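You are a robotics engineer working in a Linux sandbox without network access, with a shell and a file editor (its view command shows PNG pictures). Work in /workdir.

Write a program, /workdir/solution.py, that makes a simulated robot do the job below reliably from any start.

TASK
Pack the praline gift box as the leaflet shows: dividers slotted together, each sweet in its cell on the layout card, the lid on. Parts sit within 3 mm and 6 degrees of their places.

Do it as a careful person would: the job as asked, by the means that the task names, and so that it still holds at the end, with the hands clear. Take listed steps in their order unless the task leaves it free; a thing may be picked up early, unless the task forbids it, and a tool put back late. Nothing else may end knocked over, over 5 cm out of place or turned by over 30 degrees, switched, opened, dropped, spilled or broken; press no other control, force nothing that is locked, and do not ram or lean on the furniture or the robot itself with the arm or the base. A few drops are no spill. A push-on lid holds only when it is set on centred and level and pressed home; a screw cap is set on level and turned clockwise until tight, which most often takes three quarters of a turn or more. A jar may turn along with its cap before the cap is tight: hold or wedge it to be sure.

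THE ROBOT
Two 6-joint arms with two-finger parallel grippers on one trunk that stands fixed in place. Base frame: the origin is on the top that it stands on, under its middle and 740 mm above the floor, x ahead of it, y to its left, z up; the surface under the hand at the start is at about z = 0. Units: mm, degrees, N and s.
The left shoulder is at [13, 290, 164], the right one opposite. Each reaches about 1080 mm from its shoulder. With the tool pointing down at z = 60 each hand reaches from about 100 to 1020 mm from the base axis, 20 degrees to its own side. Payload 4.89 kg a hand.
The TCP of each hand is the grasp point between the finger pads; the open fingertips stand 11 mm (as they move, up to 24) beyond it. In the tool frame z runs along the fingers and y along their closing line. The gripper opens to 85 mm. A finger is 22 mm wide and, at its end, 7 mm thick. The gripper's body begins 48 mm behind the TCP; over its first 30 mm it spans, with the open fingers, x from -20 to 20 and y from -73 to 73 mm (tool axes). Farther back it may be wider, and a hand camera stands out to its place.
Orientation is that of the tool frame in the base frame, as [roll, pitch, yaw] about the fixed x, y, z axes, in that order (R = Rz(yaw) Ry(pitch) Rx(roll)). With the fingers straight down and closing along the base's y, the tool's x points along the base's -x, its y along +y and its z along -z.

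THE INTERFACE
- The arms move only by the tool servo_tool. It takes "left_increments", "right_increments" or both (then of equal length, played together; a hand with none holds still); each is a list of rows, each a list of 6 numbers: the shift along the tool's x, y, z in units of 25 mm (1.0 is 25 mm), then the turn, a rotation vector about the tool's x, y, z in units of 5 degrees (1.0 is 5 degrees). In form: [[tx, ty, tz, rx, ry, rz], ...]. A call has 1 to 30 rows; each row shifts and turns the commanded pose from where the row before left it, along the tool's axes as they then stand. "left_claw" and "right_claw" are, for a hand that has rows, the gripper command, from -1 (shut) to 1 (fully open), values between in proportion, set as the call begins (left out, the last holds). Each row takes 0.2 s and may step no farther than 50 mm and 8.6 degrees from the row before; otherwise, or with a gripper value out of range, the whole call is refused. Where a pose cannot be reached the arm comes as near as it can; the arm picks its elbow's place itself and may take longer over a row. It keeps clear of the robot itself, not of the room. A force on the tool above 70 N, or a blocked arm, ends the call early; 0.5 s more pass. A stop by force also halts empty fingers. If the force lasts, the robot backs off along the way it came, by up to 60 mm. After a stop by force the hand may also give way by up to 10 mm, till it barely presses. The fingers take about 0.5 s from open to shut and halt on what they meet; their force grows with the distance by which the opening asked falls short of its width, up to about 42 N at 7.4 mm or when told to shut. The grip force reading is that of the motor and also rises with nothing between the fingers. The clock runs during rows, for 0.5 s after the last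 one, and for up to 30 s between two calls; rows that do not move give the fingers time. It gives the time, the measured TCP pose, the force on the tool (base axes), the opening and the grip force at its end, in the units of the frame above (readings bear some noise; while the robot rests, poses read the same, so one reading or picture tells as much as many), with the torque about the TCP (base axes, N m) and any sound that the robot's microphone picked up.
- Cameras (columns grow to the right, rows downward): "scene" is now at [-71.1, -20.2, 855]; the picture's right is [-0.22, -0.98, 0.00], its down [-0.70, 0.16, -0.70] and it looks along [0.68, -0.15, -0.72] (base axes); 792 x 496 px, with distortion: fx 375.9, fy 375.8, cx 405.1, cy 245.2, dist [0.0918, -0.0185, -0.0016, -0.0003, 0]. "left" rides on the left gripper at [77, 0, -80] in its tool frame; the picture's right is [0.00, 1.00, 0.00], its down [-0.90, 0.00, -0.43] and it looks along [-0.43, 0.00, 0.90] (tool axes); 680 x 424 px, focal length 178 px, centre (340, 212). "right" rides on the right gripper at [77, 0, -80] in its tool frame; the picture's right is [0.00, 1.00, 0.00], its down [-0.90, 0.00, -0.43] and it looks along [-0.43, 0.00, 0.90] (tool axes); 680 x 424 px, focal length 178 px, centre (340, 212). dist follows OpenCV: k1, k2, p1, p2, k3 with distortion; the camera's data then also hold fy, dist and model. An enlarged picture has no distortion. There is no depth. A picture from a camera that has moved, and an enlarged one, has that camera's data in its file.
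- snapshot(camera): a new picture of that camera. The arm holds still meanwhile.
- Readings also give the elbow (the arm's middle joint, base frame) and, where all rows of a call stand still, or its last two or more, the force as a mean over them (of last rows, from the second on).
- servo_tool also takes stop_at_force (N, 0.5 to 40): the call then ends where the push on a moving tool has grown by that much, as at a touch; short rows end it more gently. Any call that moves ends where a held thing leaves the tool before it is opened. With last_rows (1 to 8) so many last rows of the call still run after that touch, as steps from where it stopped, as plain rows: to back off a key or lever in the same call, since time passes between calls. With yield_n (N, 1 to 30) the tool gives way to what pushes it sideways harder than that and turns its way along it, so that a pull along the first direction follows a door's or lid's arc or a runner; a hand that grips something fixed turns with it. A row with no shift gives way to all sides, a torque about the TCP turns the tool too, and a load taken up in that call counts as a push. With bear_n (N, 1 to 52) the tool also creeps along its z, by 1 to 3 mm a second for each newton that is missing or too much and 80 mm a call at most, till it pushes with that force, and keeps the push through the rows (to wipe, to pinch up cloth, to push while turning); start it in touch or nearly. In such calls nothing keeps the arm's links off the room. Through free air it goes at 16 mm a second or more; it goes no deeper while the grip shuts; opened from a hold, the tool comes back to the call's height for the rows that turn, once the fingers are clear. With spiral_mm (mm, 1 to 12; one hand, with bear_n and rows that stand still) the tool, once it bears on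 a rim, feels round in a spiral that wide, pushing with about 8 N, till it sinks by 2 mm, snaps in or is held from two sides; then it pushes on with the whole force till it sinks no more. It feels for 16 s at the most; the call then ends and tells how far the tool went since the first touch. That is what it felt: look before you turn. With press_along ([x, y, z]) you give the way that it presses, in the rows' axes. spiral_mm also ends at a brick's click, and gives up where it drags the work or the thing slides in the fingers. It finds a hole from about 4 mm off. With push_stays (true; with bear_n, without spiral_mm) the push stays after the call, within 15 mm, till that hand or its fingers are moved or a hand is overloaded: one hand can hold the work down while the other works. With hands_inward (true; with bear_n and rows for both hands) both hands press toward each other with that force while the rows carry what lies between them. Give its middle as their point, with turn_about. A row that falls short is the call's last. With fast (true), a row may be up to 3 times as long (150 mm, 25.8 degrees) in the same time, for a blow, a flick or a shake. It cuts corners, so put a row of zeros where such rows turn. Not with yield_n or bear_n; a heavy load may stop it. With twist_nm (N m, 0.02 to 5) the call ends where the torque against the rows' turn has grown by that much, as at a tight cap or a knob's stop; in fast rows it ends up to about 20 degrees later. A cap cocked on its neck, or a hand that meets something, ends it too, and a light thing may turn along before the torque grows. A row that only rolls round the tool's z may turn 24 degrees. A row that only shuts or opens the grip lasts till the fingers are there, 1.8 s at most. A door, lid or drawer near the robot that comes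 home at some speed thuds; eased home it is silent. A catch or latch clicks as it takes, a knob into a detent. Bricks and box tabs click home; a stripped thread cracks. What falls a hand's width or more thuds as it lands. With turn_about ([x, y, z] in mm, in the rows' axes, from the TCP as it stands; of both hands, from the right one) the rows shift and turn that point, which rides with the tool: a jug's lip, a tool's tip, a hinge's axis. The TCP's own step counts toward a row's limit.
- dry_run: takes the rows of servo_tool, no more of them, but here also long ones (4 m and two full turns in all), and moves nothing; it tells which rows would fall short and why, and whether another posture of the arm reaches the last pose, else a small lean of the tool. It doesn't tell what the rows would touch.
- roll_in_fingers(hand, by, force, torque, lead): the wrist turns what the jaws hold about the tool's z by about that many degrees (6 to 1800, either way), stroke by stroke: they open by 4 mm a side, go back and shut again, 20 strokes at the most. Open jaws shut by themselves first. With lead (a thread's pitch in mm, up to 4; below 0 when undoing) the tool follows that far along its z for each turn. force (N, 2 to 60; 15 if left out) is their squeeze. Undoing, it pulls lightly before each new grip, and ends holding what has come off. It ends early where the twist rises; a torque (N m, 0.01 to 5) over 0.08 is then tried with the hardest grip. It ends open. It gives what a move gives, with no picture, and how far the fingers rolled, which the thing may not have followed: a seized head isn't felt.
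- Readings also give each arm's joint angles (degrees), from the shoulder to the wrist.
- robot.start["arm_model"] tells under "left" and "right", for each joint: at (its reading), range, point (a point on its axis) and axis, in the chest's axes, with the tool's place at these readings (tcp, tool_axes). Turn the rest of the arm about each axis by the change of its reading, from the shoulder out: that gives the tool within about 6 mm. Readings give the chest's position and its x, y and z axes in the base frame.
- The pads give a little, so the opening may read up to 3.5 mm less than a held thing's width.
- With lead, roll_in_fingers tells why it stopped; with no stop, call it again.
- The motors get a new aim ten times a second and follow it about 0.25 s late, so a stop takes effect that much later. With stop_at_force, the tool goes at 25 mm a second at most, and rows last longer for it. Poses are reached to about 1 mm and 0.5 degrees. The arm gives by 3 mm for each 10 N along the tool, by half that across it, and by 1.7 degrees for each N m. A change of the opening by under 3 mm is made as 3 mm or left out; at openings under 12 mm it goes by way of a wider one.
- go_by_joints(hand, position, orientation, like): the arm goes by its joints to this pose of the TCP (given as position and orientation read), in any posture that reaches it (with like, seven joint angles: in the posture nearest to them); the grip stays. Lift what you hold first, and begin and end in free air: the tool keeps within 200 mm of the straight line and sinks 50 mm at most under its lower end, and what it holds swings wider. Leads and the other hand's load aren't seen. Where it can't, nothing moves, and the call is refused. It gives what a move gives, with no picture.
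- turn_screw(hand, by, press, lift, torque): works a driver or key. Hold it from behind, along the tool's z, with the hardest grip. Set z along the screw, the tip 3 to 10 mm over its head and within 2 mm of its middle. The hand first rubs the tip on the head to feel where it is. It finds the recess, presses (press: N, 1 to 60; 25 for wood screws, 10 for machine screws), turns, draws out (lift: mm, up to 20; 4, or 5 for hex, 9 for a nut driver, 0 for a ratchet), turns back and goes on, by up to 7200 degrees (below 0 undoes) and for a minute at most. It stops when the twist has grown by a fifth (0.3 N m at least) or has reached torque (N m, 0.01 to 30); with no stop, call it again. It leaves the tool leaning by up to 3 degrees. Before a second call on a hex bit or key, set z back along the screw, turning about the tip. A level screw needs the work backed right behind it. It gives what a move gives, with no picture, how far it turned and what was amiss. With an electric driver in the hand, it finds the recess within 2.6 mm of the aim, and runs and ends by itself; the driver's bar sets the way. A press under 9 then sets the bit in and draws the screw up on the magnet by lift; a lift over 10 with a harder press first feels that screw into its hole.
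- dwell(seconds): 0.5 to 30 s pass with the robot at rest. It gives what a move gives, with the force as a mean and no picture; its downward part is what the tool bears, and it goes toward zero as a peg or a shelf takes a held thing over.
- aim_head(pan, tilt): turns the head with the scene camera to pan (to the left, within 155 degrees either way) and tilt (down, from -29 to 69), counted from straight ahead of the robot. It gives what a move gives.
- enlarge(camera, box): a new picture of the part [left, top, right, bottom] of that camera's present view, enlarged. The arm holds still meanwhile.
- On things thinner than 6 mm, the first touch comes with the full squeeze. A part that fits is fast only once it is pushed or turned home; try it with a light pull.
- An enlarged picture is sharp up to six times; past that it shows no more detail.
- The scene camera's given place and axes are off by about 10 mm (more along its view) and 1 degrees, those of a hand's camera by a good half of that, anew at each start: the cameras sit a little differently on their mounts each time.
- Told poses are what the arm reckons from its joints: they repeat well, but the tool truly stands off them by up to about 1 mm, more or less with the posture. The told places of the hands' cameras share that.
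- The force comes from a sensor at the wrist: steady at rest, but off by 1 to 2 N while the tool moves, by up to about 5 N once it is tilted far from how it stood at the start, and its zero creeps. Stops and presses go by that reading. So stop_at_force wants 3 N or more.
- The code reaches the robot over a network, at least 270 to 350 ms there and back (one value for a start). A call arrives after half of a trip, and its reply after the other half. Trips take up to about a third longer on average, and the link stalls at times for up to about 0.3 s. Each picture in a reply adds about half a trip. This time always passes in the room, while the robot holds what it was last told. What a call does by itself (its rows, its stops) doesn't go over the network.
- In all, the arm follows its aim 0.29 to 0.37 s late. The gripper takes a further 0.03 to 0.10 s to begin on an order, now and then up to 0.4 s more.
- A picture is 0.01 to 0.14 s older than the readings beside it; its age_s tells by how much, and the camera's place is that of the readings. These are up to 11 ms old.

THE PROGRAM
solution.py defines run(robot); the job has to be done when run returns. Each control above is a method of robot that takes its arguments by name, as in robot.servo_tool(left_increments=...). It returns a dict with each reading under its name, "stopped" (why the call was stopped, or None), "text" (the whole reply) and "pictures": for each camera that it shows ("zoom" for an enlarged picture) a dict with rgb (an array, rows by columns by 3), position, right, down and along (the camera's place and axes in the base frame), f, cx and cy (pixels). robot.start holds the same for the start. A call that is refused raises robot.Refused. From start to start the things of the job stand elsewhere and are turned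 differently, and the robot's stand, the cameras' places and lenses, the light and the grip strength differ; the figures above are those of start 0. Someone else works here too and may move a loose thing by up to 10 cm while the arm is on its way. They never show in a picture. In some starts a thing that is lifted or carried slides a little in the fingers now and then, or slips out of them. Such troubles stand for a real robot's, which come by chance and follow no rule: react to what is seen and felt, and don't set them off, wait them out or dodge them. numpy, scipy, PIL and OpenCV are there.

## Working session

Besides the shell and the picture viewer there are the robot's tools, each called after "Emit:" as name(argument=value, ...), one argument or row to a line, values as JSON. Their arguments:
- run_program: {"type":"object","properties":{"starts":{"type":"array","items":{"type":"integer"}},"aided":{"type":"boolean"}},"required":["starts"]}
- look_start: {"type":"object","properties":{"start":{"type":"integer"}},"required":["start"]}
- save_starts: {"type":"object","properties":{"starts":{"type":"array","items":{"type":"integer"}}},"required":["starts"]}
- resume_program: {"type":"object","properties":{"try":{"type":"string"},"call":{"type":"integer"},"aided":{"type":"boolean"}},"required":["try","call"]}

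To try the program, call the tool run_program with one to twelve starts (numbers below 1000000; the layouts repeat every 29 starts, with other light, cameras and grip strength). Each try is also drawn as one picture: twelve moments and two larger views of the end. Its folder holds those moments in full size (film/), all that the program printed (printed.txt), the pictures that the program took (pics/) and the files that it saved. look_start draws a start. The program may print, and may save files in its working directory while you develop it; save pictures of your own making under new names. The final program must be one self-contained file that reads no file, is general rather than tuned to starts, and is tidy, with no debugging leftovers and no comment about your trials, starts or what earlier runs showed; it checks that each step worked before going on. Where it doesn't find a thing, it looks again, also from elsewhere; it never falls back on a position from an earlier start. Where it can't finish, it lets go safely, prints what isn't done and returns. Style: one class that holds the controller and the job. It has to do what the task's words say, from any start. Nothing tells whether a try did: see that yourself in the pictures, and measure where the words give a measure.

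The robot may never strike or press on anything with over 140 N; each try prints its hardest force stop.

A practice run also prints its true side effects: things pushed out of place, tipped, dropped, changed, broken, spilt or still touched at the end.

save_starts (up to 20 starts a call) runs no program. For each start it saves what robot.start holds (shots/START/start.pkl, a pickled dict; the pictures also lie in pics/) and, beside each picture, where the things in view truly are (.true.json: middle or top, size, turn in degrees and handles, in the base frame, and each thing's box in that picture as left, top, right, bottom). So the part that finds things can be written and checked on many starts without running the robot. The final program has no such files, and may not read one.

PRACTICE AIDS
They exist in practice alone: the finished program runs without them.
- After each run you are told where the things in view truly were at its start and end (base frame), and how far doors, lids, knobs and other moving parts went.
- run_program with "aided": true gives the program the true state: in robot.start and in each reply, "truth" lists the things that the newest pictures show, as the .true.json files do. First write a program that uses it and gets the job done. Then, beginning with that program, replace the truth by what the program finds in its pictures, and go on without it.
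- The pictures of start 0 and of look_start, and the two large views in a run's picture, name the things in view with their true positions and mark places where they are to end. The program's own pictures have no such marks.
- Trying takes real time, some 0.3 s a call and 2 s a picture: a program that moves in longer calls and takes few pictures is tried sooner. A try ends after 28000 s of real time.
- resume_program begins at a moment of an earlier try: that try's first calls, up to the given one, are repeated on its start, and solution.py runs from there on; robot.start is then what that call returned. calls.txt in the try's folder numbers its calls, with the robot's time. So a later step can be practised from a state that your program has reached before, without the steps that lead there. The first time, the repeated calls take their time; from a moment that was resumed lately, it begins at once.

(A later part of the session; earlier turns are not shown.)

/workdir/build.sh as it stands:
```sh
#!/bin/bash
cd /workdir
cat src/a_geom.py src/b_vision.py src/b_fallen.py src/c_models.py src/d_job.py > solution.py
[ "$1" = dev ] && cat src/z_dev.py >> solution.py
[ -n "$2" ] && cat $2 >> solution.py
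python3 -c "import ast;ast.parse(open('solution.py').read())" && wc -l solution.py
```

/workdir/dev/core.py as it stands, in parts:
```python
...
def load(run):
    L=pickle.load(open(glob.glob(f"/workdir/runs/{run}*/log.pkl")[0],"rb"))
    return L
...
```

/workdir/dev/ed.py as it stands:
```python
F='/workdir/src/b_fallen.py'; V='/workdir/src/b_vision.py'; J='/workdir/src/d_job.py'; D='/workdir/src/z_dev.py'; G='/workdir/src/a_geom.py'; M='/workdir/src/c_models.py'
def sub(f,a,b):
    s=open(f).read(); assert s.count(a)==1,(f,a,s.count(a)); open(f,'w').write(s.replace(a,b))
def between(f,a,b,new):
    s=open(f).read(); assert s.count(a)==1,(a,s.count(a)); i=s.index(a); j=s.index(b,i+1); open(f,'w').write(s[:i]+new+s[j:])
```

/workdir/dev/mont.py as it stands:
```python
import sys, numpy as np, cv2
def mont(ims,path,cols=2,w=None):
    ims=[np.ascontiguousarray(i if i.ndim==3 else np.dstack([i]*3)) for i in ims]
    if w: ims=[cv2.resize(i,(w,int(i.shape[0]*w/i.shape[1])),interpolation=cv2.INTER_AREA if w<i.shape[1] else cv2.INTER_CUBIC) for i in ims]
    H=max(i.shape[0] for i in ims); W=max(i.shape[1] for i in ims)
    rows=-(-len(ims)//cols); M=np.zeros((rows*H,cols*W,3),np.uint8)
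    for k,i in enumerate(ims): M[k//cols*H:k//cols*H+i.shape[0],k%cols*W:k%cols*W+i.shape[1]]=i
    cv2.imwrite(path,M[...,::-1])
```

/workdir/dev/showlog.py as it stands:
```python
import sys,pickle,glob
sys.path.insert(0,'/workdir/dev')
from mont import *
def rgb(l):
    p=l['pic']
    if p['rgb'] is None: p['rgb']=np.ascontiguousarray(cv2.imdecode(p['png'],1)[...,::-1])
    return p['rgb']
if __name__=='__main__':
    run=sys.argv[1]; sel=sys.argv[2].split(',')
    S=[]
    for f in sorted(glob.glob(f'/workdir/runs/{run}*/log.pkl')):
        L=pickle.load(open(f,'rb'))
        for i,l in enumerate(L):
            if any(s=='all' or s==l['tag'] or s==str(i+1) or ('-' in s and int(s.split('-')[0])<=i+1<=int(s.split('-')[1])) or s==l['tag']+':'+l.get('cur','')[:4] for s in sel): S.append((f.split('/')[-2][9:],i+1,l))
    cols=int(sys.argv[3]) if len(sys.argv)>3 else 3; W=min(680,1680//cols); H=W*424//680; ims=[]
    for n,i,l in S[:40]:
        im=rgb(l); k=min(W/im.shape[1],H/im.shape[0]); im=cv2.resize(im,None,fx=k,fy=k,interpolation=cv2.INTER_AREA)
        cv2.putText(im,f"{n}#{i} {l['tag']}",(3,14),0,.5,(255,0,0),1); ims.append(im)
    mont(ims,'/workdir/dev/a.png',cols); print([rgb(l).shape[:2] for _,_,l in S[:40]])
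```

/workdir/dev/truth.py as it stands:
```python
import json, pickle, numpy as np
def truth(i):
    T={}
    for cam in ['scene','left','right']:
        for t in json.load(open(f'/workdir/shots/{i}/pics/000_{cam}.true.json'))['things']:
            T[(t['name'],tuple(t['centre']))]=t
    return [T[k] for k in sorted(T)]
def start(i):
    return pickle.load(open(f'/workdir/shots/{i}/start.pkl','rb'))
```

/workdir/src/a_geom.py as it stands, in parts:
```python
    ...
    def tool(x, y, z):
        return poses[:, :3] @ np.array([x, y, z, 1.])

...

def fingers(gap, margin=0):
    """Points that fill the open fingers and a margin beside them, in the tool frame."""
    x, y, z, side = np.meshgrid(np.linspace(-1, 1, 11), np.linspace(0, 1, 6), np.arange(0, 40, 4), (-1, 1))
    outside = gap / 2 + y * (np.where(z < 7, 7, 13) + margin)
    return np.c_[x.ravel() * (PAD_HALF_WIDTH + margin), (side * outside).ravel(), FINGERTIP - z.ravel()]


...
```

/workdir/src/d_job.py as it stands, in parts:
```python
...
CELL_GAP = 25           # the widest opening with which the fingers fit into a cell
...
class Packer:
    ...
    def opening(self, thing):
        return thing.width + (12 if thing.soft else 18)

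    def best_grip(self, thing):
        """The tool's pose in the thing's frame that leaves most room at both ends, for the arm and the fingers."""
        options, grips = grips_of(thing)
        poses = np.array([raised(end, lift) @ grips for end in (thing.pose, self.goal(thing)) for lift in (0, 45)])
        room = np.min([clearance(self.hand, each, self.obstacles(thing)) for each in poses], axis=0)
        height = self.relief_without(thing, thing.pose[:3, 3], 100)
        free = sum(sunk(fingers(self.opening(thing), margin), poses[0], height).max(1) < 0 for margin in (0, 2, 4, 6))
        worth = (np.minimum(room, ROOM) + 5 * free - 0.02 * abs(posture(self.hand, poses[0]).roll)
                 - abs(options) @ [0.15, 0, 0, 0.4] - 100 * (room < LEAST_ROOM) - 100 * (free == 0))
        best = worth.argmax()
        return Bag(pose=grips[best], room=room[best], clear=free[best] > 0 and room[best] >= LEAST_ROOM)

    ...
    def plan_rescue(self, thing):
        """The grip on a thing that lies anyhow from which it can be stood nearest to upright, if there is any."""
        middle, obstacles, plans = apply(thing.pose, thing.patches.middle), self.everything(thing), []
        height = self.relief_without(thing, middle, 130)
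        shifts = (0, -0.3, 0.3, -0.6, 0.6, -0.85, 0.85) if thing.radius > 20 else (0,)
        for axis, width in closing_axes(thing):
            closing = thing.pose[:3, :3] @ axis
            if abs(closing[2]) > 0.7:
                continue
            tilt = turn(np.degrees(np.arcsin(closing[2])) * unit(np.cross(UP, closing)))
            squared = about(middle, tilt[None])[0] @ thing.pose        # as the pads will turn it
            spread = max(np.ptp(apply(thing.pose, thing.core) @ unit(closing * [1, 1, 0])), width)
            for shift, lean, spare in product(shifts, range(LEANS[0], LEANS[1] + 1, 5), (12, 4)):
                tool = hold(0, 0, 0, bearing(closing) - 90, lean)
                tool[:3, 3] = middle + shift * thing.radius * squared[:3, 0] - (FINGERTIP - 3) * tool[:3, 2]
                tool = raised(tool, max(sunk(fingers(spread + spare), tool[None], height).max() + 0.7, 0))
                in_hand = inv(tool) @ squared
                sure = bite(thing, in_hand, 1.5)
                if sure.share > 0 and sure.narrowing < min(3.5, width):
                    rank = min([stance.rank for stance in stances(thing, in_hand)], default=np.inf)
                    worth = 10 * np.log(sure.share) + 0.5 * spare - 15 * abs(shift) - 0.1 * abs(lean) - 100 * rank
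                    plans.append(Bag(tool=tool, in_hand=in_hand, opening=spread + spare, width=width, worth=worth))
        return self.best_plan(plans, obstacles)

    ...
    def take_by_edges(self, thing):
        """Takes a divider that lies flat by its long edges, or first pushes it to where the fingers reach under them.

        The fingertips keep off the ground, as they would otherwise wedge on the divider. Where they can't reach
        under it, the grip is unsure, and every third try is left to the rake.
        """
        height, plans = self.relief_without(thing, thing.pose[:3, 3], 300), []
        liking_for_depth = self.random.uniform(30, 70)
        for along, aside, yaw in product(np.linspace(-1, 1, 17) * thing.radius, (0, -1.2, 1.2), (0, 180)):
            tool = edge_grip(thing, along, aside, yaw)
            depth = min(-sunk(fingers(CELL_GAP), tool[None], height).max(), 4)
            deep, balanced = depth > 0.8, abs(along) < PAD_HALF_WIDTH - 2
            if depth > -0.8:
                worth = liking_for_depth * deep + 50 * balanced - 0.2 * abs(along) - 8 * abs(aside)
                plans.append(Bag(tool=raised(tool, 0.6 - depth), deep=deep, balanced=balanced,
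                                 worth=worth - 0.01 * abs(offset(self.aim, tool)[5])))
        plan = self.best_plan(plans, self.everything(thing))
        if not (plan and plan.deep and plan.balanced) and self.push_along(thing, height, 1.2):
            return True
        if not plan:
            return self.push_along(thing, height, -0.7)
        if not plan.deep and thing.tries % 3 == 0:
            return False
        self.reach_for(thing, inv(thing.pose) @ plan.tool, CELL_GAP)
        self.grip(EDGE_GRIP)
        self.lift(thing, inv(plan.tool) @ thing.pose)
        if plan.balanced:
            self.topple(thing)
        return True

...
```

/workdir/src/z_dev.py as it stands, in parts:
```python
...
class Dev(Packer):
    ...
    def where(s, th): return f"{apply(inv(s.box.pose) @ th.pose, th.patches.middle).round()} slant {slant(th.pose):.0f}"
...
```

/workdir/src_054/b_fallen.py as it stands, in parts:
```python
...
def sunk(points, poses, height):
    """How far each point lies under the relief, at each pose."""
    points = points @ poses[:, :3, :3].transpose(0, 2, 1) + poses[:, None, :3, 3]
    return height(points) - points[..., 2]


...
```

```bash
cd /workdir/dev; python3 - <<'EOF'
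from core import *
L=load('055_start180')
for i in range(372,403):
    l=L[i]; T=l['truth'] or []
    print(i+1,l['tag'],l['n'],[(t['centre'][2],t['tilt']) for t in T if 'divider' in t['name']],[(t['centre'],t['tilt']) for t in T if 'box' in t['name']])
EOF
python3 showlog.py 055_start180 394,396,398,399,401,402 3
```

```text
373 tour 1097 [(16.0, 0), (41.0, 23), (37.0, 15), (25.0, 66)] [([729.0, 389.0, 11.0], 0)]
374 tour 1099 [(16.0, 0), (41.0, 23), (37.0, 15), (25.0, 66)] [([729.0, 389.0, 11.0], 0)]
375 tour 1101 [(16.0, 0), (41.0, 23), (37.0, 15), (25.0, 66)] [([729.0, 389.0, 11.0], 0)]
376 tour 1103 [(16.0, 0), (41.0, 23), (37.0, 15), (25.0, 66)] [([729.0, 389.0, 11.0], 0)]
377 tour 1105 [(16.0, 0), (41.0, 23), (37.0, 15), (25.0, 66)] [([729.0, 389.0, 11.0], 0)]
378 reach_for 1107 [(16.0, 0), (41.0, 23), (37.0, 15), (25.0, 66)] [([729.0, 389.0, 11.0], 0)]
379 align 1115 [(16.0, 0), (56.0, 29), (36.0, 34), (49.0, 70)] [([729.0, 389.0, 11.0], 0)]
380 align 1117 [(16.0, 0), (57.0, 31), (36.0, 36), (49.0, 70)] [([729.0, 389.0, 11.0], 0)]
381 align 1121 [(16.0, 0), (40.0, 10), (34.0, 7), (27.0, 62)] [([729.0, 389.0, 11.0], 0)]
382 inspect 1126 [(16.0, 2), (26.0, 9), (24.0, 26), (26.0, 37)] [([729.0, 389.0, 11.0], 0)]
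383 inspect 1128 [(16.0, 2), (26.0, 9), (24.0, 26), (26.0, 37)] [([729.0, 389.0, 11.0], 0)]
384 find 1130 [(16.0, 2), (26.0, 9), (24.0, 26), (26.0, 37)] [([729.0, 389.0, 11.0], 0)]
385 spot 1131 [(16.0, 2), (26.0, 9), (24.0, 26), (26.0, 37)] [([729.0, 389.0, 11.0], 0)]
386 inspect 1133 [(16.0, 2), (26.0, 9), (24.0, 26), (26.0, 37)] [([729.0, 389.0, 11.0], 0)]
387 inspect 1135 [(16.0, 2), (26.0, 9), (24.0, 26), (26.0, 37)] [([729.0, 389.0, 11.0], 0)]
388 reach_for 1137 [(16.0, 2), (26.0, 9), (24.0, 26), (26.0, 37)] [([729.0, 389.0, 11.0], 0)]
389 align 1144 [(16.0, 0), (51.0, 14), (53.0, 10), (66.0, 22)] [([726.0, 387.0, 11.0], 0)]
390 align 1146 [(16.0, 0), (50.0, 14), (53.0, 10), (66.0, 22)] [([726.0, 387.0, 11.0], 0)]
391 inspect 1151 [(16.0, 0), (36.0, 20), (35.0, 22), (24.0, 51)] [([726.0, 387.0, 11.0], 0)]
392 inspect 1153 [(16.0, 0), (36.0, 20), (35.0, 22), (24.0, 51)] [([726.0, 387.0, 11.0], 0)]
393 inspect 1155 [(16.0, 0), (36.0, 20), (35.0, 22), (24.0, 51)] [([726.0, 387.0, 11.0], 0)]
394 inspect 1157 [(16.0, 0), (36.0, 20), (35.0, 22), (24.0, 51)] [([726.0, 387.0, 11.0], 0)]
395 reach_for 1159 [(16.0, 0), (36.0, 20), (35.0, 22), (24.0, 51)] [([726.0, 387.0, 11.0], 0)]
396 align 1166 [(16.0, 0), (36.0, 20), (35.0, 22), (24.0, 51)] [([726.0, 387.0, 11.0], 0)]
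397 inspect 1171 [(16.0, 0), (36.0, 20), (35.0, 23), (24.0, 51)] [([726.0, 387.0, 11.0], 0)]
398 inspect 1173 [(16.0, 0), (36.0, 20), (35.0, 23), (24.0, 51)] [([726.0, 387.0, 11.0], 0)]
399 inspect 1175 [(16.0, 0), (36.0, 20), (35.0, 23), (24.0, 51)] [([726.0, 387.0, 11.0], 0)]
400 inspect 1178 [(16.0, 0), (36.0, 20), (35.0, 23), (24.0, 51)] [([726.0, 387.0, 11.0], 0)]
401 inspect 1180 [(16.0, 0), (36.0, 20), (35.0, 23), (24.0, 51)] [([726.0, 387.0, 11.0], 0)]
402 inspect 1182 [(16.0, 0), (36.0, 20), (35.0, 23), (24.0, 51)] [([726.0, 387.0, 11.0], 0)]
403 inspect 1184 [(16.0, 0), (36.0, 20), (35.0, 23), (24.0, 51)] [([726.0, 387.0, 11.0], 0)]
[(424, 680), (424, 680), (424, 680), (424, 680), (424, 680), (424, 680)]
```

View /workdir/dev/a.png

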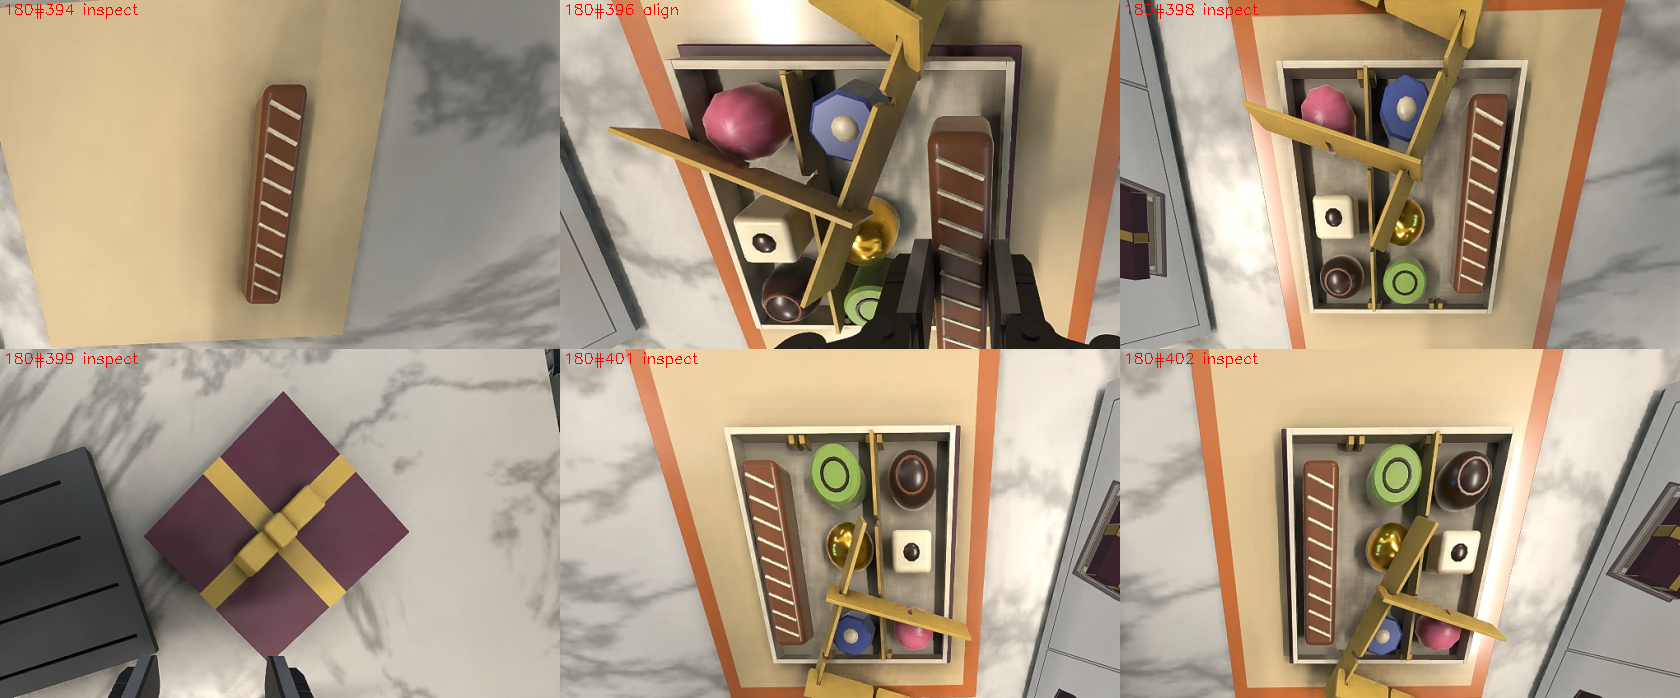

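```bash
cd /workdir/dev; python3 - <<'EOF'
from core import *
L=load('055_start180'); prev=None
for i,l in enumerate(L[:375]):
    T=l['truth'] or []; d=[(t['centre'][2],t['tilt']) for t in T if 'divider' in t['name']]
    if len(d)==4 and d!=prev and i>100: print(i+1,l['tag'],l['cur'],l['n'],d); prev=d
EOF
python3 showlog.py 055_start180 357,358,359,360,361,362 3
```

```text
102 tour long divider 259 [(16.0, 5), (15.0, 0), (17.0, 91), (15.0, 0)]
114 tour long divider 292 [(16.0, 4), (15.0, 0), (17.0, 91), (15.0, 0)]
123 tour long divider 321 [(16.0, 0), (15.0, 0), (17.0, 91), (15.0, 0)]
132 tour long divider 351 [(16.0, 0), (15.0, 0), (6.0, 74), (15.0, 0)]
141 tour long divider 373 [(16.0, 0), (15.0, 0), (5.0, 75), (15.0, 0)]
168 tour long divider 440 [(16.0, 0), (15.0, 0), (5.0, 77), (15.0, 0)]
177 tour long divider 466 [(16.0, 0), (15.0, 0), (5.0, 76), (15.0, 0)]
186 tour long divider 488 [(16.0, 0), (15.0, 0), (3.0, 90), (15.0, 0)]
195 tour long divider 520 [(16.0, 0), (15.0, 0), (9.0, 94), (15.0, 0)]
204 tour long divider 552 [(16.0, 0), (15.0, 0), (12.0, 0), (15.0, 0)]
213 align long divider 577 [(16.0, 0), (15.0, 0), (40.0, 0), (15.0, 0)]
214 tour long divider 586 [(16.0, 0), (15.0, 0), (23.0, 7), (15.0, 0)]
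223 align long divider 609 [(16.0, 0), (15.0, 0), (39.0, 0), (15.0, 0)]
224 inspect long divider 614 [(16.0, 0), (15.0, 0), (16.0, 0), (15.0, 0)]
229 tour short divider 633 [(16.0, 0), (10.0, 0), (16.0, 0), (15.0, 0)]
238 tour short divider 664 [(16.0, 0), (12.0, 0), (16.0, 0), (15.0, 0)]
247 align short divider 689 [(16.0, 0), (39.0, 1), (16.0, 0), (15.0, 0)]
248 align short divider 694 [(16.0, 0), (38.0, 0), (16.0, 0), (15.0, 0)]
249 inspect short divider 699 [(16.0, 0), (16.0, 0), (16.0, 0), (15.0, 0)]
254 align short divider 714 [(16.0, 0), (16.0, 0), (16.0, 0), (39.0, 0)]
256 inspect short divider 722 [(16.0, 0), (16.0, 0), (16.0, 0), (16.0, 0)]
341 inspect pistachio praline 1001 [(16.0, 0), (16.0, 0), (16.0, 0), (16.0, 1)]
347 inspect foiled praline 1020 [(16.0, 0), (16.0, 1), (16.0, 0), (16.0, 2)]
352 tour blueberry praline 1039 [(16.0, 4), (16.0, 0), (16.0, 0), (16.0, 2)]
361 tour blueberry praline 1065 [(16.0, 0), (41.0, 23), (37.0, 15), (25.0, 66)]
[(424, 680), (424, 680), (424, 680), (424, 680), (424, 680), (424, 680)]
```

View /workdir/dev/a.png

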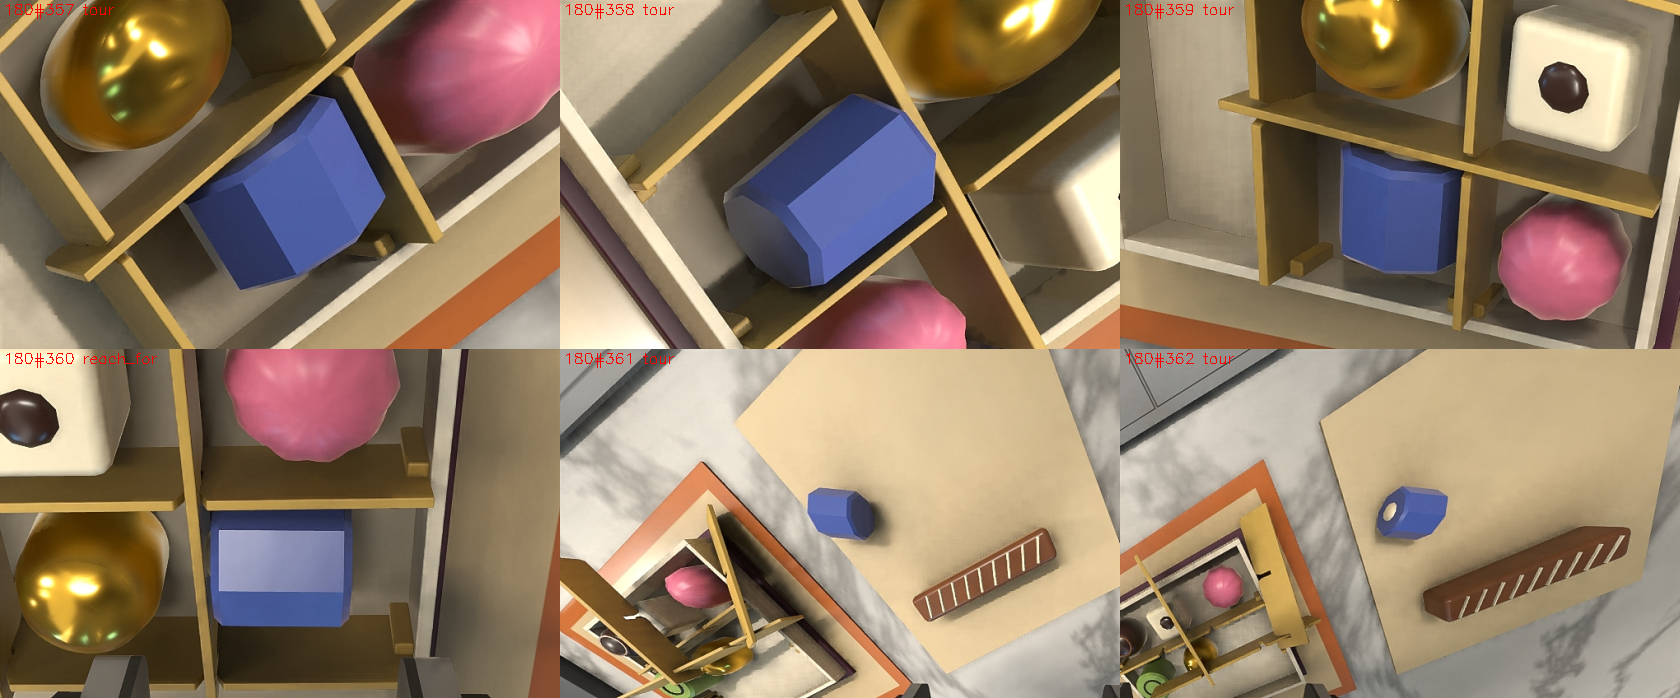

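```bash
cd /workdir; cat > dev/e1.py <<'EOF'
from ed import *
between(G,"def fingers(gap, margin=0):","    return np.c_[x.ravel()",'''def fingers(gap, margin=0, width=None):
    """Points in the tool frame that fill the open fingers, a margin beside them and their way in to the width."""
    way = 0 if width is None else (gap - width) / 2
    x, y, z, side = np.meshgrid(np.linspace(-1, 1, 11), np.linspace(0, 1, 6 + int(way)), np.arange(0, 40, 4), (-1, 1))
    outside = gap / 2 - way + y * (np.where(z < 7, 7, 13) + margin + way)
''')
sub(J,"""        free = sum(sunk(fingers(self.opening(thing), margin), poses[0], height).max(1) < 0 for margin in (0, 2, 4, 6))
""","""        free = sum(sunk(fingers(self.opening(thing), margin, thing.width), poses[0], height).max(1) < 0
                   for margin in (0, 2, 4, 6))
""")
sub(J,"sunk(fingers(spread + spare), tool[None], height)","sunk(fingers(spread + spare, 0, width), tool[None], height)")
sub(J,"-sunk(fingers(CELL_GAP), tool[None], height)","-sunk(fingers(CELL_GAP, 0, thing.height), tool[None], height)")
EOF
cd dev && python3 e1.py && python3 - <<'EOF'
from core import *
L=load('055_start172'); prev=None
for i,l in enumerate(L):
    T=l['truth'] or []; d=[np.array(t['centre']) for t in T if 'gift box' in t['name']]
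    if d and (prev is None or norm(d[0]-prev)>4): print(i+1,l['tag'],l['cur'],l['n'],d); prev=d[0]
EOF
cat y11.py | head -40 | cut -c1-160
```

```text
1 find_mat  5 [array([740., 373.,  11.])]
69 align short divider 164 [array([729., 426.,  11.])]
from off import *
import time
O={}
for f in glob.glob('flips_close_*.pkl'): O.update(pickle.load(open(f,'rb')))
def mock(p,out):
    def follow(poses,gap=None,**k):
        p.aim=poses[-1]
        if gap is not None: p.state[p.hand+'_finger_gap']=gap
    p.follow=follow; p.look=lambda *a:None; p.measure=lambda *a:True; p.holding=lambda t:True
    def lower(d,pace,force=5):
        if p.held: d=min(d,p.underside(p.aim)-p.rest_z)
        p.aim=raised(p.aim,-d); return d
    p.lower=lower
    lean=lambda T:f"{bearing([-T[2,2],T[2,0]]):.0f}"
    for n in ('take_by_edges','take_from_cell','rake','topple'):
        def w(th,f=getattr(p,n),n=n): out.append(n.split('_')[-1]); return f(th)
        setattr(p,n,w)
    def pr(th,f=p.plan_rescue):
        r=f(th); out.append(f"L{lean(r.tool)} o{r.opening:.0f} w{r.width:.0f} b{bite(th,r.in_hand).share:.2f}" if r else 'nogrip'); return r
    def rp(th,f=p.resting_place):
        T=f(th); p.rest_z=p.underside(T)-6 if T is not None else 0
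        out.append('norest' if T is None else f"->L{lean(T)} s{slant(T@th.in_hand):.0f} z{p.rest_z-p.table:.0f};"); return T
    def dr(a,b,F): out.append(str((b-a)[:2,3].round()))
    p.plan_rescue=pr; p.resting_place=rp; p.drag=dr
def go(name,p,th):
    out=[]; mock(p,out); t0=time.time()
    try:
        for k in range(4):
            g=p.best_grip(th)
            if g.clear and slant(th.pose)<UPRIGHT: out.append('OK'); break
            p.set_up(th)
            if not th.soft and slant(th.pose)>140: th.pose=flat(*th.pose[:2,3],p.rest_z+1,yaw_of(th.pose))@frame(rotation=turn([90,0,0]))
    except Trouble as e: out.append('TROUBLE '+str(e)[:24])
    print(name,*out,f'{time.time()-t0:.0f}s',flush=True)
if __name__=='__main__':
  for r in sys.argv[1].split(','):
    run='047_start'+r; L=load(run); groups={}
    for i,l in enumerate(L):
        if l['tag']=='close': groups.setdefault(l['idx'],[]).append(i)
    for idx,ks in groups.items():
```

```bash
cd /workdir; ./build.sh dev; cd dev; timeout 500 python3 y11.py 61,64 2>&1 | cut -c1-150 | tail -24
```

```text
2027 solution.py
61/6 raspb 135 [-41,45,19]: L-10 o43 w27 b0.30 ->L58 s90 z10; L-30 o39 w27 b0.43 ->L60 s0 z12; OK 4s
61/8 foile 173 [23,10,31]: L-30 o39 w27 b0.46 ->L56 s90 z12; L-30 o39 w27 b0.43 ->L60 s0 z12; OK 4s
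61/5 white 90 [132,11,10]: L-25 o35 w23 b0.41 ->L60 s5 z3; OK 2s
61/4 dark  91 [-35,-145,12]: L-30 o39 w27 b0.43 ->L60 s1 z12; OK 2s
61/10 marzi 12 [-49,-57,32]: OK 0s
61/9 blueb 90 [221,10,15]: L45 o39 w27 b0.42 ->L-35 s10 z2; OK 3s
61/7 pista 88 [39,-1,18]: L45 o31 w27 b0.13 ->L43 s90 z3; L-30 o39 w27 b0.42 ->L60 s0 z3; OK 5s
64/0 long  80 [64,14,19]: edges ->L0 s90 z-0; edges edges topple ->L0 s0 z3; OK 2s
64/1 long  91 [-46,-27,19]: edges topple ->L0 s0 z1; OK 1s
64/2 short 108 [-37,79,12]: edges rake [-35.  -9.] edges rake [-10. -35.] edges rake [-29.  -8.] edges rake [12.  3.] 3s
64/3 short 91 [-224,54,11]: edges edges topple ->L0 s0 z12; OK 2s
64/6 raspb 91 [56,-126,12]: L-30 o39 w27 b0.42 ->L60 s1 z12; OK 2s
64/10 marzi 0 [176,-62,14]: OK 0s
64/4 dark  0 [-247,-38,23]: OK 0s
64/7 pista 0 [13,-22,16]: OK 0s
64/9 blueb 180 [147,33,12]: L-30 o39 w27 b0.22 ->L60 s90 z0; L-30 o39 w27 b0.42 ->L60 s0 z3; OK 3s
64/5 white 153 [-14,22,17]: L-5 o36 w23 b0.44 ->L58 s90 z3; L-30 o35 w23 b0.41 ->L60 s0 z3; OK 3s
64/8 foile 93 [124,-22,12]: L60 o39 w27 b0.31 ->L-34 s0 z3; OK 2s
```

Emit:
run_program(
  starts=[200,201,202,203,204,205,206,207,208,209],
  aided=true,
)

```text
start 200: the program ran to its end; ended at 869 s after 419 calls; force stops 0; side effects: none; picture: runs/069_start200/film.png
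truly, at the start (base frame, mm): gift box middle [356.0, 102.0, 11.0], turned -90.0 degrees; long divider middle [372.0, 315.0, 15.0], turned -90.0 degrees; short divider middle [284.0, 315.0, 15.0], turned -90.0 degrees; long divider middle [416.0, 315.0, 15.0], turned -90.0 degrees; short divider middle [328.0, 315.0, 15.0], turned -90.0 degrees; dark praline middle [415.0, -128.0, 16.0], turned -87.0 degrees; white praline middle [338.0, -82.0, 15.0], turned -88.0 degrees; raspberry praline middle [407.0, -179.0, 16.0], turned -99.0 degrees; pistachio praline middle [357.0, -175.0, 15.0], turned -77.0 degrees; foiled praline middle [382.0, -78.0, 16.0], turned -82.0 degrees; blueberry praline middle [356.0, -124.0, 15.0], turned -91.0 degrees; marzipan bar middle [278.0, -125.0, 15.0], turned -90.0 degrees; ribboned lid middle [483.0, 498.0, 26.0], turned -84.0 degrees; praline leaflet middle [621.0, -26.0, 133.0], turned -90.0 degrees; layout card middle [648.0, 371.0, 89.0], turned -93.0 degrees
truly, at the end (base frame, mm): gift box middle [357.0, 102.0, 11.0], turned -90.0 degrees; long divider middle [375.0, 101.0, 16.0], turned -90.0 degrees; short divider middle [370.0, 122.0, 16.0], turned 0.0 degrees; long divider middle [333.0, 101.0, 16.0], turned -90.0 degrees; short divider middle [371.0, 80.0, 16.0], turned 0.0 degrees; dark praline middle [395.0, 144.0, 19.0], turned -87.0 degrees; white praline middle [395.0, 103.0, 18.0], turned -90.0 degrees; raspberry praline middle [396.0, 60.0, 19.0], turned -97.0 degrees; pistachio praline middle [353.0, 143.0, 18.0], turned -77.0 degrees; foiled praline middle [354.0, 102.0, 19.0], turned -81.0 degrees; blueberry praline middle [353.0, 59.0, 18.0], turned -93.0 degrees; marzipan bar middle [312.0, 101.0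, 18.0], turned -90.0 degrees; ribboned lid middle [357.0, 101.0, 32.0], turned -90.0 degrees; praline leaflet middle [621.0, -26.0, 133.0], turned -90.0 degrees; layout card middle [648.0, 371.0, 89.0], turned -93.0 degrees
Trying again: stopped in row 5 (left hand): the held thing left the tool; the commanded pose is now the measured one.
Trying again: stopped in row 9 (left hand): the held thing left the tool; the commanded pose is now the measured one.
The box is packed and its lid is on.
calls 419 pics 165 cpu 159 wall 1678

start 201: the simulator could not run this start; take another

start 202: the program ran to its end; ended at 688 s after 361 calls; force stops 0; side effects: none; picture: runs/069_start202/film.png
truly, at the start (base frame, mm): gift box middle [758.0, 383.0, 11.0], turned 135.0 degrees; long divider middle [879.0, 221.0, 15.0], turned 135.0 degrees; short divider middle [941.0, 284.0, 15.0], turned 135.0 degrees; long divider middle [848.0, 190.0, 15.0], turned 135.0 degrees; short divider middle [910.0, 252.0, 15.0], turned 135.0 degrees; dark praline middle [544.0, 502.0, 16.0], turned 132.0 degrees; white praline middle [614.0, 522.0, 15.0], turned 134.0 degrees; raspberry praline middle [499.0, 550.0, 16.0], turned 109.0 degrees; pistachio praline middle [538.0, 590.0, 15.0], turned 140.0 degrees; foiled praline middle [592.0, 481.0, 16.0], turned 128.0 degrees; blueberry praline middle [572.0, 547.0, 15.0], turned 127.0 degrees; marzipan bar middle [621.0, 574.0, 15.0], turned 129.0 degrees; ribboned lid middle [1054.0, 141.0, 26.0], turned 165.0 degrees; layout card middle [817.0, -2.0, 89.0], turned 159.0 degrees; praline leaflet middle [455.0, 344.0, 133.0], turned 138.0 degrees
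truly, at the end (base frame, mm): gift box middle [761.0, 381.0, 11.0], turned 135.0 degrees; long divider middle [748.0, 368.0, 16.0], turned 135.0 degrees; short divider middle [766.0, 356.0, 16.0], turned -135.0 degrees; long divider middle [778.0, 398.0, 16.0], turned 135.0 degrees; short divider middle [736.0, 386.0, 16.0], turned -135.0 degrees; dark praline middle [762.0, 323.0, 19.0], turned 129.0 degrees; white praline middle [734.0, 354.0, 18.0], turned 135.0 degrees; raspberry praline middle [704.0, 383.0, 19.0], turned 111.0 degrees; pistachio praline middle [792.0, 353.0, 18.0], turned 141.0 degrees; foiled praline middle [762.0, 383.0, 19.0], turned 129.0 degrees; blueberry praline middle [733.0, 413.0, 18.0], turned 137.0 degrees; marzipan bar middle [791.0, 412.0, 18.0], turned 135.0 degrees; ribboned lid middle [761.0, 381.0, 32.0], turned 135.0 degrees; praline leaflet middle [455.0, 344.0, 133.0], turned 138.0 degrees; layout card middle [817.0, -2.0, 89.0], turned 159.0 degrees; stamp body middle [530.0, -601.0, 37.0], turned -45.0 degrees
The box is packed and its lid is on.
calls 361 pics 132 cpu 129 wall 1495

start 203: the program ran to its end; ended at 684 s after 356 calls; force stops 0; side effects: none; picture: runs/069_start203/film.png
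truly, at the start (base frame, mm): gift box middle [755.0, -205.0, 11.0], turned 90.0 degrees; long divider middle [728.0, -415.0, 15.0], turned 90.0 degrees; short divider middle [816.0, -415.0, 15.0], turned 90.0 degrees; long divider middle [684.0, -415.0, 15.0], turned 90.0 degrees; short divider middle [772.0, -415.0, 15.0], turned 90.0 degrees; dark praline middle [691.0, 30.0, 16.0], turned 83.0 degrees; white praline middle [753.0, -21.0, 15.0], turned 103.0 degrees; raspberry praline middle [682.0, 82.0, 16.0], turned 94.0 degrees; pistachio praline middle [754.0, 78.0, 15.0], turned 86.0 degrees; foiled praline middle [697.0, -20.0, 16.0], turned 94.0 degrees; blueberry praline middle [737.0, 30.0, 15.0], turned 93.0 degrees; marzipan bar middle [806.0, 41.0, 15.0], turned 91.0 degrees; ribboned lid middle [762.0, -580.0, 26.0], turned 97.0 degrees; praline leaflet middle [513.0, -65.0, 133.0], turned 89.0 degrees; layout card middle [556.0, -572.0, 89.0], turned 67.0 degrees
truly, at the end (base frame, mm): gift box middle [755.0, -205.0, 11.0], turned 90.0 degrees; long divider middle [737.0, -205.0, 16.0], turned 90.0 degrees; short divider middle [741.0, -227.0, 16.0], turned 180.0 degrees; long divider middle [778.0, -205.0, 16.0], turned 90.0 degrees; short divider middle [741.0, -184.0, 16.0], turned 180.0 degrees; dark praline middle [716.0, -247.0, 19.0], turned 85.0 degrees; white praline middle [716.0, -205.0, 18.0], turned 90.0 degrees; raspberry praline middle [716.0, -162.0, 19.0], turned 93.0 degrees; pistachio praline middle [758.0, -247.0, 18.0], turned 87.0 degrees; foiled praline middle [758.0, -205.0, 19.0], turned 93.0 degrees; blueberry praline middle [757.0, -163.0, 18.0], turned 88.0 degrees; marzipan bar middle [799.0, -204.0, 18.0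], turned 90.0 degrees; ribboned lid middle [755.0, -205.0, 32.0], turned 90.0 degrees; praline leaflet middle [513.0, -65.0, 133.0], turned 89.0 degrees; layout card middle [556.0, -572.0, 89.0], turned 67.0 degrees
The box is packed and its lid is on.
calls 356 pics 128 cpu 130 wall 1465

start 204: the program ran to its end; ended at 795 s after 395 calls; force stops 0; side effects: none; picture: runs/069_start204/film.png
truly, at the start (base frame, mm): gift box middle [761.0, -202.0, 11.0], turned 85.0 degrees; long divider middle [728.0, -415.0, 15.0], turned 90.0 degrees; short divider middle [816.0, -415.0, 15.0], turned 90.0 degrees; long divider middle [684.0, -415.0, 15.0], turned 90.0 degrees; short divider middle [772.0, -415.0, 15.0], turned 90.0 degrees; dark praline middle [686.0, 36.0, 16.0], turned 90.0 degrees; white praline middle [748.0, -18.0, 15.0], turned 90.0 degrees; raspberry praline middle [682.0, 98.0, 16.0], turned 89.0 degrees; pistachio praline middle [733.0, 92.0, 15.0], turned 105.0 degrees; foiled praline middle [681.0, -33.0, 16.0], turned 72.0 degrees; blueberry praline middle [735.0, 37.0, 15.0], turned 93.0 degrees; marzipan bar middle [796.0, 15.0, 15.0], turned 98.0 degrees; ribboned lid middle [790.0, -634.0, 26.0], turned 85.0 degrees; praline leaflet middle [530.0, -67.0, 133.0], turned 91.0 degrees; layout card middle [482.0, -425.0, 89.0], turned 70.0 degrees
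truly, at the end (base frame, mm): gift box middle [762.0, -202.0, 11.0], turned 84.0 degrees; long divider middle [744.0, -200.0, 16.0], turned 84.0 degrees; short divider middle [747.0, -221.0, 16.0], turned 174.0 degrees; long divider middle [786.0, -204.0, 16.0], turned 84.0 degrees; short divider middle [751.0, -179.0, 16.0], turned 174.0 degrees; dark praline middle [720.0, -240.0, 19.0], turned 93.0 degrees; white praline middle [723.0, -198.0, 18.0], turned 84.0 degrees; raspberry praline middle [728.0, -156.0, 19.0], turned 92.0 degrees; pistachio praline middle [760.0, -244.0, 18.0], turned 107.0 degrees; foiled praline middle [766.0, -202.0, 19.0], turned 73.0 degrees; blueberry praline middle [769.0, -160.0, 18.0], turned 82.0 degrees; marzipan bar middle [806.0, -206.0, 18.0], turned 85.0 degrees; ribboned lid middle [762.0, -202.0, 32.0], turned 84.0 degrees; praline leaflet middle [530.0, -67.0, 133.0], turned 91.0 degrees; layout card middle [482.0, -425.0, 89.0], turned 70.0 degrees
Trying again: stopped in row 1 (right hand): the held thing left the tool; the commanded pose is now the measured one.
The box is packed and its lid is on.
calls 395 pics 142 cpu 175 wall 1639

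start 205: the program ran to its end; ended at 673 s after 364 calls; force stops 0; side effects: none; picture: runs/069_start205/film.png
truly, at the start (base frame, mm): gift box middle [765.0, -201.0, 11.0], turned 91.0 degrees; long divider middle [728.0, -415.0, 15.0], turned 90.0 degrees; short divider middle [816.0, -415.0, 15.0], turned 90.0 degrees; long divider middle [684.0, -415.0, 15.0], turned 90.0 degrees; short divider middle [772.0, -415.0, 15.0], turned 90.0 degrees; dark praline middle [690.0, 24.0, 16.0], turned 88.0 degrees; white praline middle [734.0, -18.0, 15.0], turned 97.0 degrees; raspberry praline middle [761.0, 76.0, 16.0], turned 97.0 degrees; pistachio praline middle [809.0, 103.0, 15.0], turned 90.0 degrees; foiled praline middle [692.0, -29.0, 16.0], turned 90.0 degrees; blueberry praline middle [759.0, 27.0, 15.0], turned 84.0 degrees; marzipan bar middle [809.0, 23.0, 15.0], turned 93.0 degrees; ribboned lid middle [743.0, -599.0, 26.0], turned 81.0 degrees; praline leaflet middle [490.0, -60.0, 133.0], turned 93.0 degrees; layout card middle [559.0, -468.0, 89.0], turned 103.0 degrees
truly, at the end (base frame, mm): gift box middle [765.0, -201.0, 11.0], turned 91.0 degrees; long divider middle [747.0, -201.0, 16.0], turned 91.0 degrees; short divider middle [752.0, -222.0, 16.0], turned -180.0 degrees; long divider middle [790.0, -201.0, 16.0], turned 91.0 degrees; short divider middle [752.0, -180.0, 16.0], turned -179.0 degrees; dark praline middle [727.0, -244.0, 19.0], turned 87.0 degrees; white praline middle [727.0, -201.0, 18.0], turned 91.0 degrees; raspberry praline middle [726.0, -158.0, 19.0], turned 94.0 degrees; pistachio praline middle [769.0, -244.0, 18.0], turned 88.0 degrees; foiled praline middle [769.0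, -201.0, 19.0], turned 91.0 degrees; blueberry praline middle [768.0, -160.0, 18.0], turned 88.0 degrees; marzipan bar middle [810.0, -200.0, 18.0], turned 91.0 degrees; ribboned lid middle [766.0, -201.0, 32.0], turned 91.0 degrees; layout card middle [559.0, -468.0, 89.0], turned 103.0 degrees; praline leaflet middle [490.0, -60.0, 133.0], turned 93.0 degrees
The box is packed and its lid is on.
calls 364 pics 135 cpu 116 wall 1469

start 206: the program ran to its end; ended at 636 s after 353 calls; force stops 0; side effects: none; picture: runs/069_start206/film.png
truly, at the start (base frame, mm): gift box middle [363.0, 52.0, 11.0], turned -88.0 degrees; long divider middle [372.0, 265.0, 15.0], turned -90.0 degrees; short divider middle [284.0, 265.0, 15.0], turned -90.0 degrees; long divider middle [416.0, 265.0, 15.0], turned -90.0 degrees; short divider middle [328.0, 265.0, 15.0], turned -90.0 degrees; dark praline middle [415.0, -176.0, 16.0], turned -90.0 degrees; white praline middle [364.0, -139.0, 15.0], turned -88.0 degrees; raspberry praline middle [413.0, -229.0, 16.0], turned -99.0 degrees; pistachio praline middle [361.0, -241.0, 15.0], turned -65.0 degrees; foiled praline middle [410.0, -110.0, 16.0], turned -89.0 degrees; blueberry praline middle [365.0, -186.0, 15.0], turned -100.0 degrees; marzipan bar middle [300.0, -167.0, 15.0], turned -93.0 degrees; ribboned lid middle [299.0, 455.0, 26.0], turned -114.0 degrees; praline leaflet middle [605.0, -25.0, 133.0], turned -95.0 degrees; layout card middle [520.0, 438.0, 89.0], turned -98.0 degrees
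truly, at the end (base frame, mm): gift box middle [364.0, 52.0, 11.0], turned -88.0 degrees; long divider middle [382.0, 52.0, 16.0], turned -88.0 degrees; short divider middle [377.0, 73.0, 16.0], turned 2.0 degrees; long divider middle [340.0, 50.0, 16.0], turned -88.0 degrees; short divider middle [379.0, 31.0, 16.0], turned 2.0 degrees; dark praline middle [400.0, 96.0, 19.0], turned -89.0 degrees; white praline middle [404.0, 54.0, 18.0], turned -88.0 degrees; raspberry praline middle [405.0, 11.0, 19.0], turned -98.0 degrees; pistachio praline middle [359.0, 94.0, 18.0], turned -68.0 degrees; foiled praline middle [361.0, 52.0, 19.0], turned -92.0 degrees; blueberry praline middle [363.0, 9.0, 18.0], turned -85.0 degrees; marzipan bar middle [320.0, 50.0, 18.0], turned -87.0 degrees; ribboned lid middle [364.0, 52.0, 32.0], turned -88.0 degrees; praline leaflet middle [605.0, -25.0, 133.0], turned -95.0 degrees; layout card middle [520.0, 438.0, 89.0], turned -98.0 degrees
The box is packed and its lid is on.
calls 353 pics 129 cpu 111 wall 1432

start 207: the program ran to its end; ended at 931 s after 438 calls; force stops 0; side effects: none; picture: runs/069_start207/film.png
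truly, at the start (base frame, mm): gift box middle [748.0, -204.0, 11.0], turned 100.0 degrees; long divider middle [728.0, -415.0, 15.0], turned 90.0 degrees; short divider middle [816.0, -415.0, 15.0], turned 90.0 degrees; long divider middle [684.0, -415.0, 15.0], turned 90.0 degrees; short divider middle [772.0, -415.0, 15.0], turned 90.0 degrees; dark praline middle [692.0, 21.0, 16.0], turned 74.0 degrees; white praline middle [728.0, -25.0, 15.0], turned 96.0 degrees; raspberry praline middle [685.0, 87.0, 16.0], turned 90.0 degrees; pistachio praline middle [733.0, 89.0, 15.0], turned 100.0 degrees; foiled praline middle [682.0, -24.0, 16.0], turned 91.0 degrees; blueberry praline middle [741.0, 40.0, 15.0], turned 89.0 degrees; marzipan bar middle [816.0, 18.0, 15.0], turned 83.0 degrees; ribboned lid middle [758.0, -618.0, 26.0], turned 71.0 degrees; praline leaflet middle [514.0, -52.0, 133.0], turned 89.0 degrees; layout card middle [471.0, -503.0, 89.0], turned 80.0 degrees
truly, at the end (base frame, mm): gift box middle [749.0, -204.0, 11.0], turned 100.0 degrees; long divider middle [732.0, -207.0, 16.0], turned 100.0 degrees; short divider middle [740.0, -228.0, 16.0], turned -170.0 degrees; long divider middle [773.0, -200.0, 16.0], turned 100.0 degrees; short divider middle [732.0, -186.0, 16.0], turned -170.0 degrees; dark praline middle [719.0, -253.0, 19.0], turned 75.0 degrees; white praline middle [711.0, -212.0, 18.0], turned 100.0 degrees; raspberry praline middle [704.0, -170.0, 19.0], turned 93.0 degrees; pistachio praline middle [760.0, -245.0, 18.0], turned 102.0 degrees; foiled praline middle [753.0, -204.0, 19.0], turned 93.0 degrees; blueberry praline middle [744.0, -163.0, 18.0], turned 98.0 degrees; marzipan bar middle [793.0, -196.0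, 18.0], turned 100.0 degrees; ribboned lid middle [750.0, -204.0, 32.0], turned 100.0 degrees; praline leaflet middle [514.0, -52.0, 133.0], turned 89.0 degrees; layout card middle [471.0, -503.0, 89.0], turned 80.0 degrees
Trying again: the short divider did not go all the way down.
Trying again: stopped in row 8 (right hand): the held thing left the tool; the commanded pose is now the measured one.
The box is packed and its lid is on.
calls 438 pics 161 cpu 161 wall 1777

start 208: the program ran to its end; ended at 774 s after 401 calls; force stops 0; side effects: none; picture: runs/069_start208/film.png
truly, at the start (base frame, mm): gift box middle [357.0, 86.0, 11.0], turned -84.0 degrees; long divider middle [372.0, 315.0, 15.0], turned -90.0 degrees; short divider middle [284.0, 315.0, 15.0], turned -90.0 degrees; long divider middle [416.0, 315.0, 15.0], turned -90.0 degrees; short divider middle [328.0, 315.0, 15.0], turned -90.0 degrees; dark praline middle [418.0, -130.0, 16.0], turned -99.0 degrees; white praline middle [354.0, -82.0, 15.0], turned -76.0 degrees; raspberry praline middle [417.0, -191.0, 16.0], turned -94.0 degrees; pistachio praline middle [325.0, -188.0, 15.0], turned -87.0 degrees; foiled praline middle [419.0, -81.0, 16.0], turned -98.0 degrees; blueberry praline middle [322.0, -128.0, 15.0], turned -92.0 degrees; marzipan bar middle [277.0, -149.0, 15.0], turned -90.0 degrees; ribboned lid middle [282.0, 506.0, 26.0], turned -76.0 degrees; praline leaflet middle [615.0, 17.0, 133.0], turned -90.0 degrees; layout card middle [605.0, 427.0, 89.0], turned -106.0 degrees
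truly, at the end (base frame, mm): gift box middle [358.0, 86.0, 11.0], turned -84.0 degrees; long divider middle [334.0, 84.0, 16.0], turned -84.0 degrees; short divider middle [369.0, 109.0, 16.0], turned 6.0 degrees; long divider middle [376.0, 88.0, 16.0], turned -84.0 degrees; short divider middle [374.0, 66.0, 16.0], turned 6.0 degrees; dark praline middle [392.0, 132.0, 19.0], turned -99.0 degrees; white praline middle [397.0, 90.0, 18.0], turned -84.0 degrees; raspberry praline middle [400.0, 49.0, 19.0], turned -94.0 degrees; pistachio praline middle [351.0, 127.0, 18.0], turned -88.0 degrees; foiled praline middle [355.0, 86.0, 19.0], turned -96.0 degrees; blueberry praline middle [359.0, 43.0, 18.0], turned -82.0 degrees; marzipan bar middle [314.0, 82.0, 18.0], turned -84.0 degrees; ribboned lid middle [358.0, 86.0, 32.0], turned -84.0 degrees; praline leaflet middle [615.0, 17.0, 133.0], turned -90.0 degrees; layout card middle [605.0, 427.0, 89.0], turned -106.0 degrees
Trying again: the short divider has moved.
Trying again: stopped in row 4 (left hand): the held thing left the tool; the commanded pose is now the measured one.
The box is packed and its lid is on.
calls 401 pics 144 cpu 136 wall 1581

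start 209: the program ran to its end; ended at 958 s after 435 calls; force stops 0; side effects: none; picture: runs/069_start209/film.png
truly, at the start (base frame, mm): gift box middle [732.0, 390.0, 11.0], turned 135.0 degrees; long divider middle [879.0, 221.0, 15.0], turned 135.0 degrees; short divider middle [941.0, 283.0, 15.0], turned 135.0 degrees; long divider middle [848.0, 190.0, 15.0], turned 135.0 degrees; short divider middle [910.0, 252.0, 15.0], turned 135.0 degrees; dark praline middle [534.0, 505.0, 16.0], turned 135.0 degrees; white praline middle [605.0, 509.0, 15.0], turned 134.0 degrees; raspberry praline middle [492.0, 547.0, 16.0], turned 141.0 degrees; pistachio praline middle [535.0, 569.0, 15.0], turned 138.0 degrees; foiled praline middle [575.0, 463.0, 16.0], turned 138.0 degrees; blueberry praline middle [580.0, 551.0, 15.0], turned 135.0 degrees; marzipan bar middle [614.0, 578.0, 15.0], turned 132.0 degrees; ribboned lid middle [1010.0, 85.0, 26.0], turned 162.0 degrees; praline leaflet middle [476.0, 327.0, 133.0], turned 129.0 degrees; layout card middle [782.0, 27.0, 89.0], turned 140.0 degrees
truly, at the end (base frame, mm): gift box middle [732.0, 389.0, 11.0], turned 134.0 degrees; long divider middle [719.0, 377.0, 16.0], turned 135.0 degrees; short divider middle [737.0, 365.0, 16.0], turned -135.0 degrees; long divider middle [749.0, 406.0, 16.0], turned 135.0 degrees; short divider middle [707.0, 395.0, 16.0], turned -136.0 degrees; dark praline middle [733.0, 333.0, 19.0], turned 133.0 degrees; white praline middle [704.0, 362.0, 18.0], turned 134.0 degrees; raspberry praline middle [673.0, 393.0, 19.0], turned 143.0 degrees; pistachio praline middle [763.0, 362.0, 18.0], turned 146.0 degrees; foiled praline middle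 [734.0, 391.0, 19.0], turned 139.0 degrees; blueberry praline middle [705.0, 422.0, 18.0], turned 137.0 degrees; marzipan bar middle [763.0, 419.0, 18.0], turned 134.0 degrees; ribboned lid middle [732.0, 389.0, 32.0], turned 135.0 degrees; praline leaflet middle [476.0, 327.0, 133.0], turned 129.0 degrees; layout card middle [782.0, 27.0, 89.0], turned 140.0 degrees; stamp body middle [530.0, -601.0, 37.0], turned -45.0 degrees
Trying again: stopped in row 4 (left hand): the held thing left the tool; the commanded pose is now the measured one.
Trying again: stopped in row 5 (left hand): the held thing left the tool; the commanded pose is now the measured one.
The box is packed and its lid is on.
calls 435 pics 165 cpu 161 wall 1726
```

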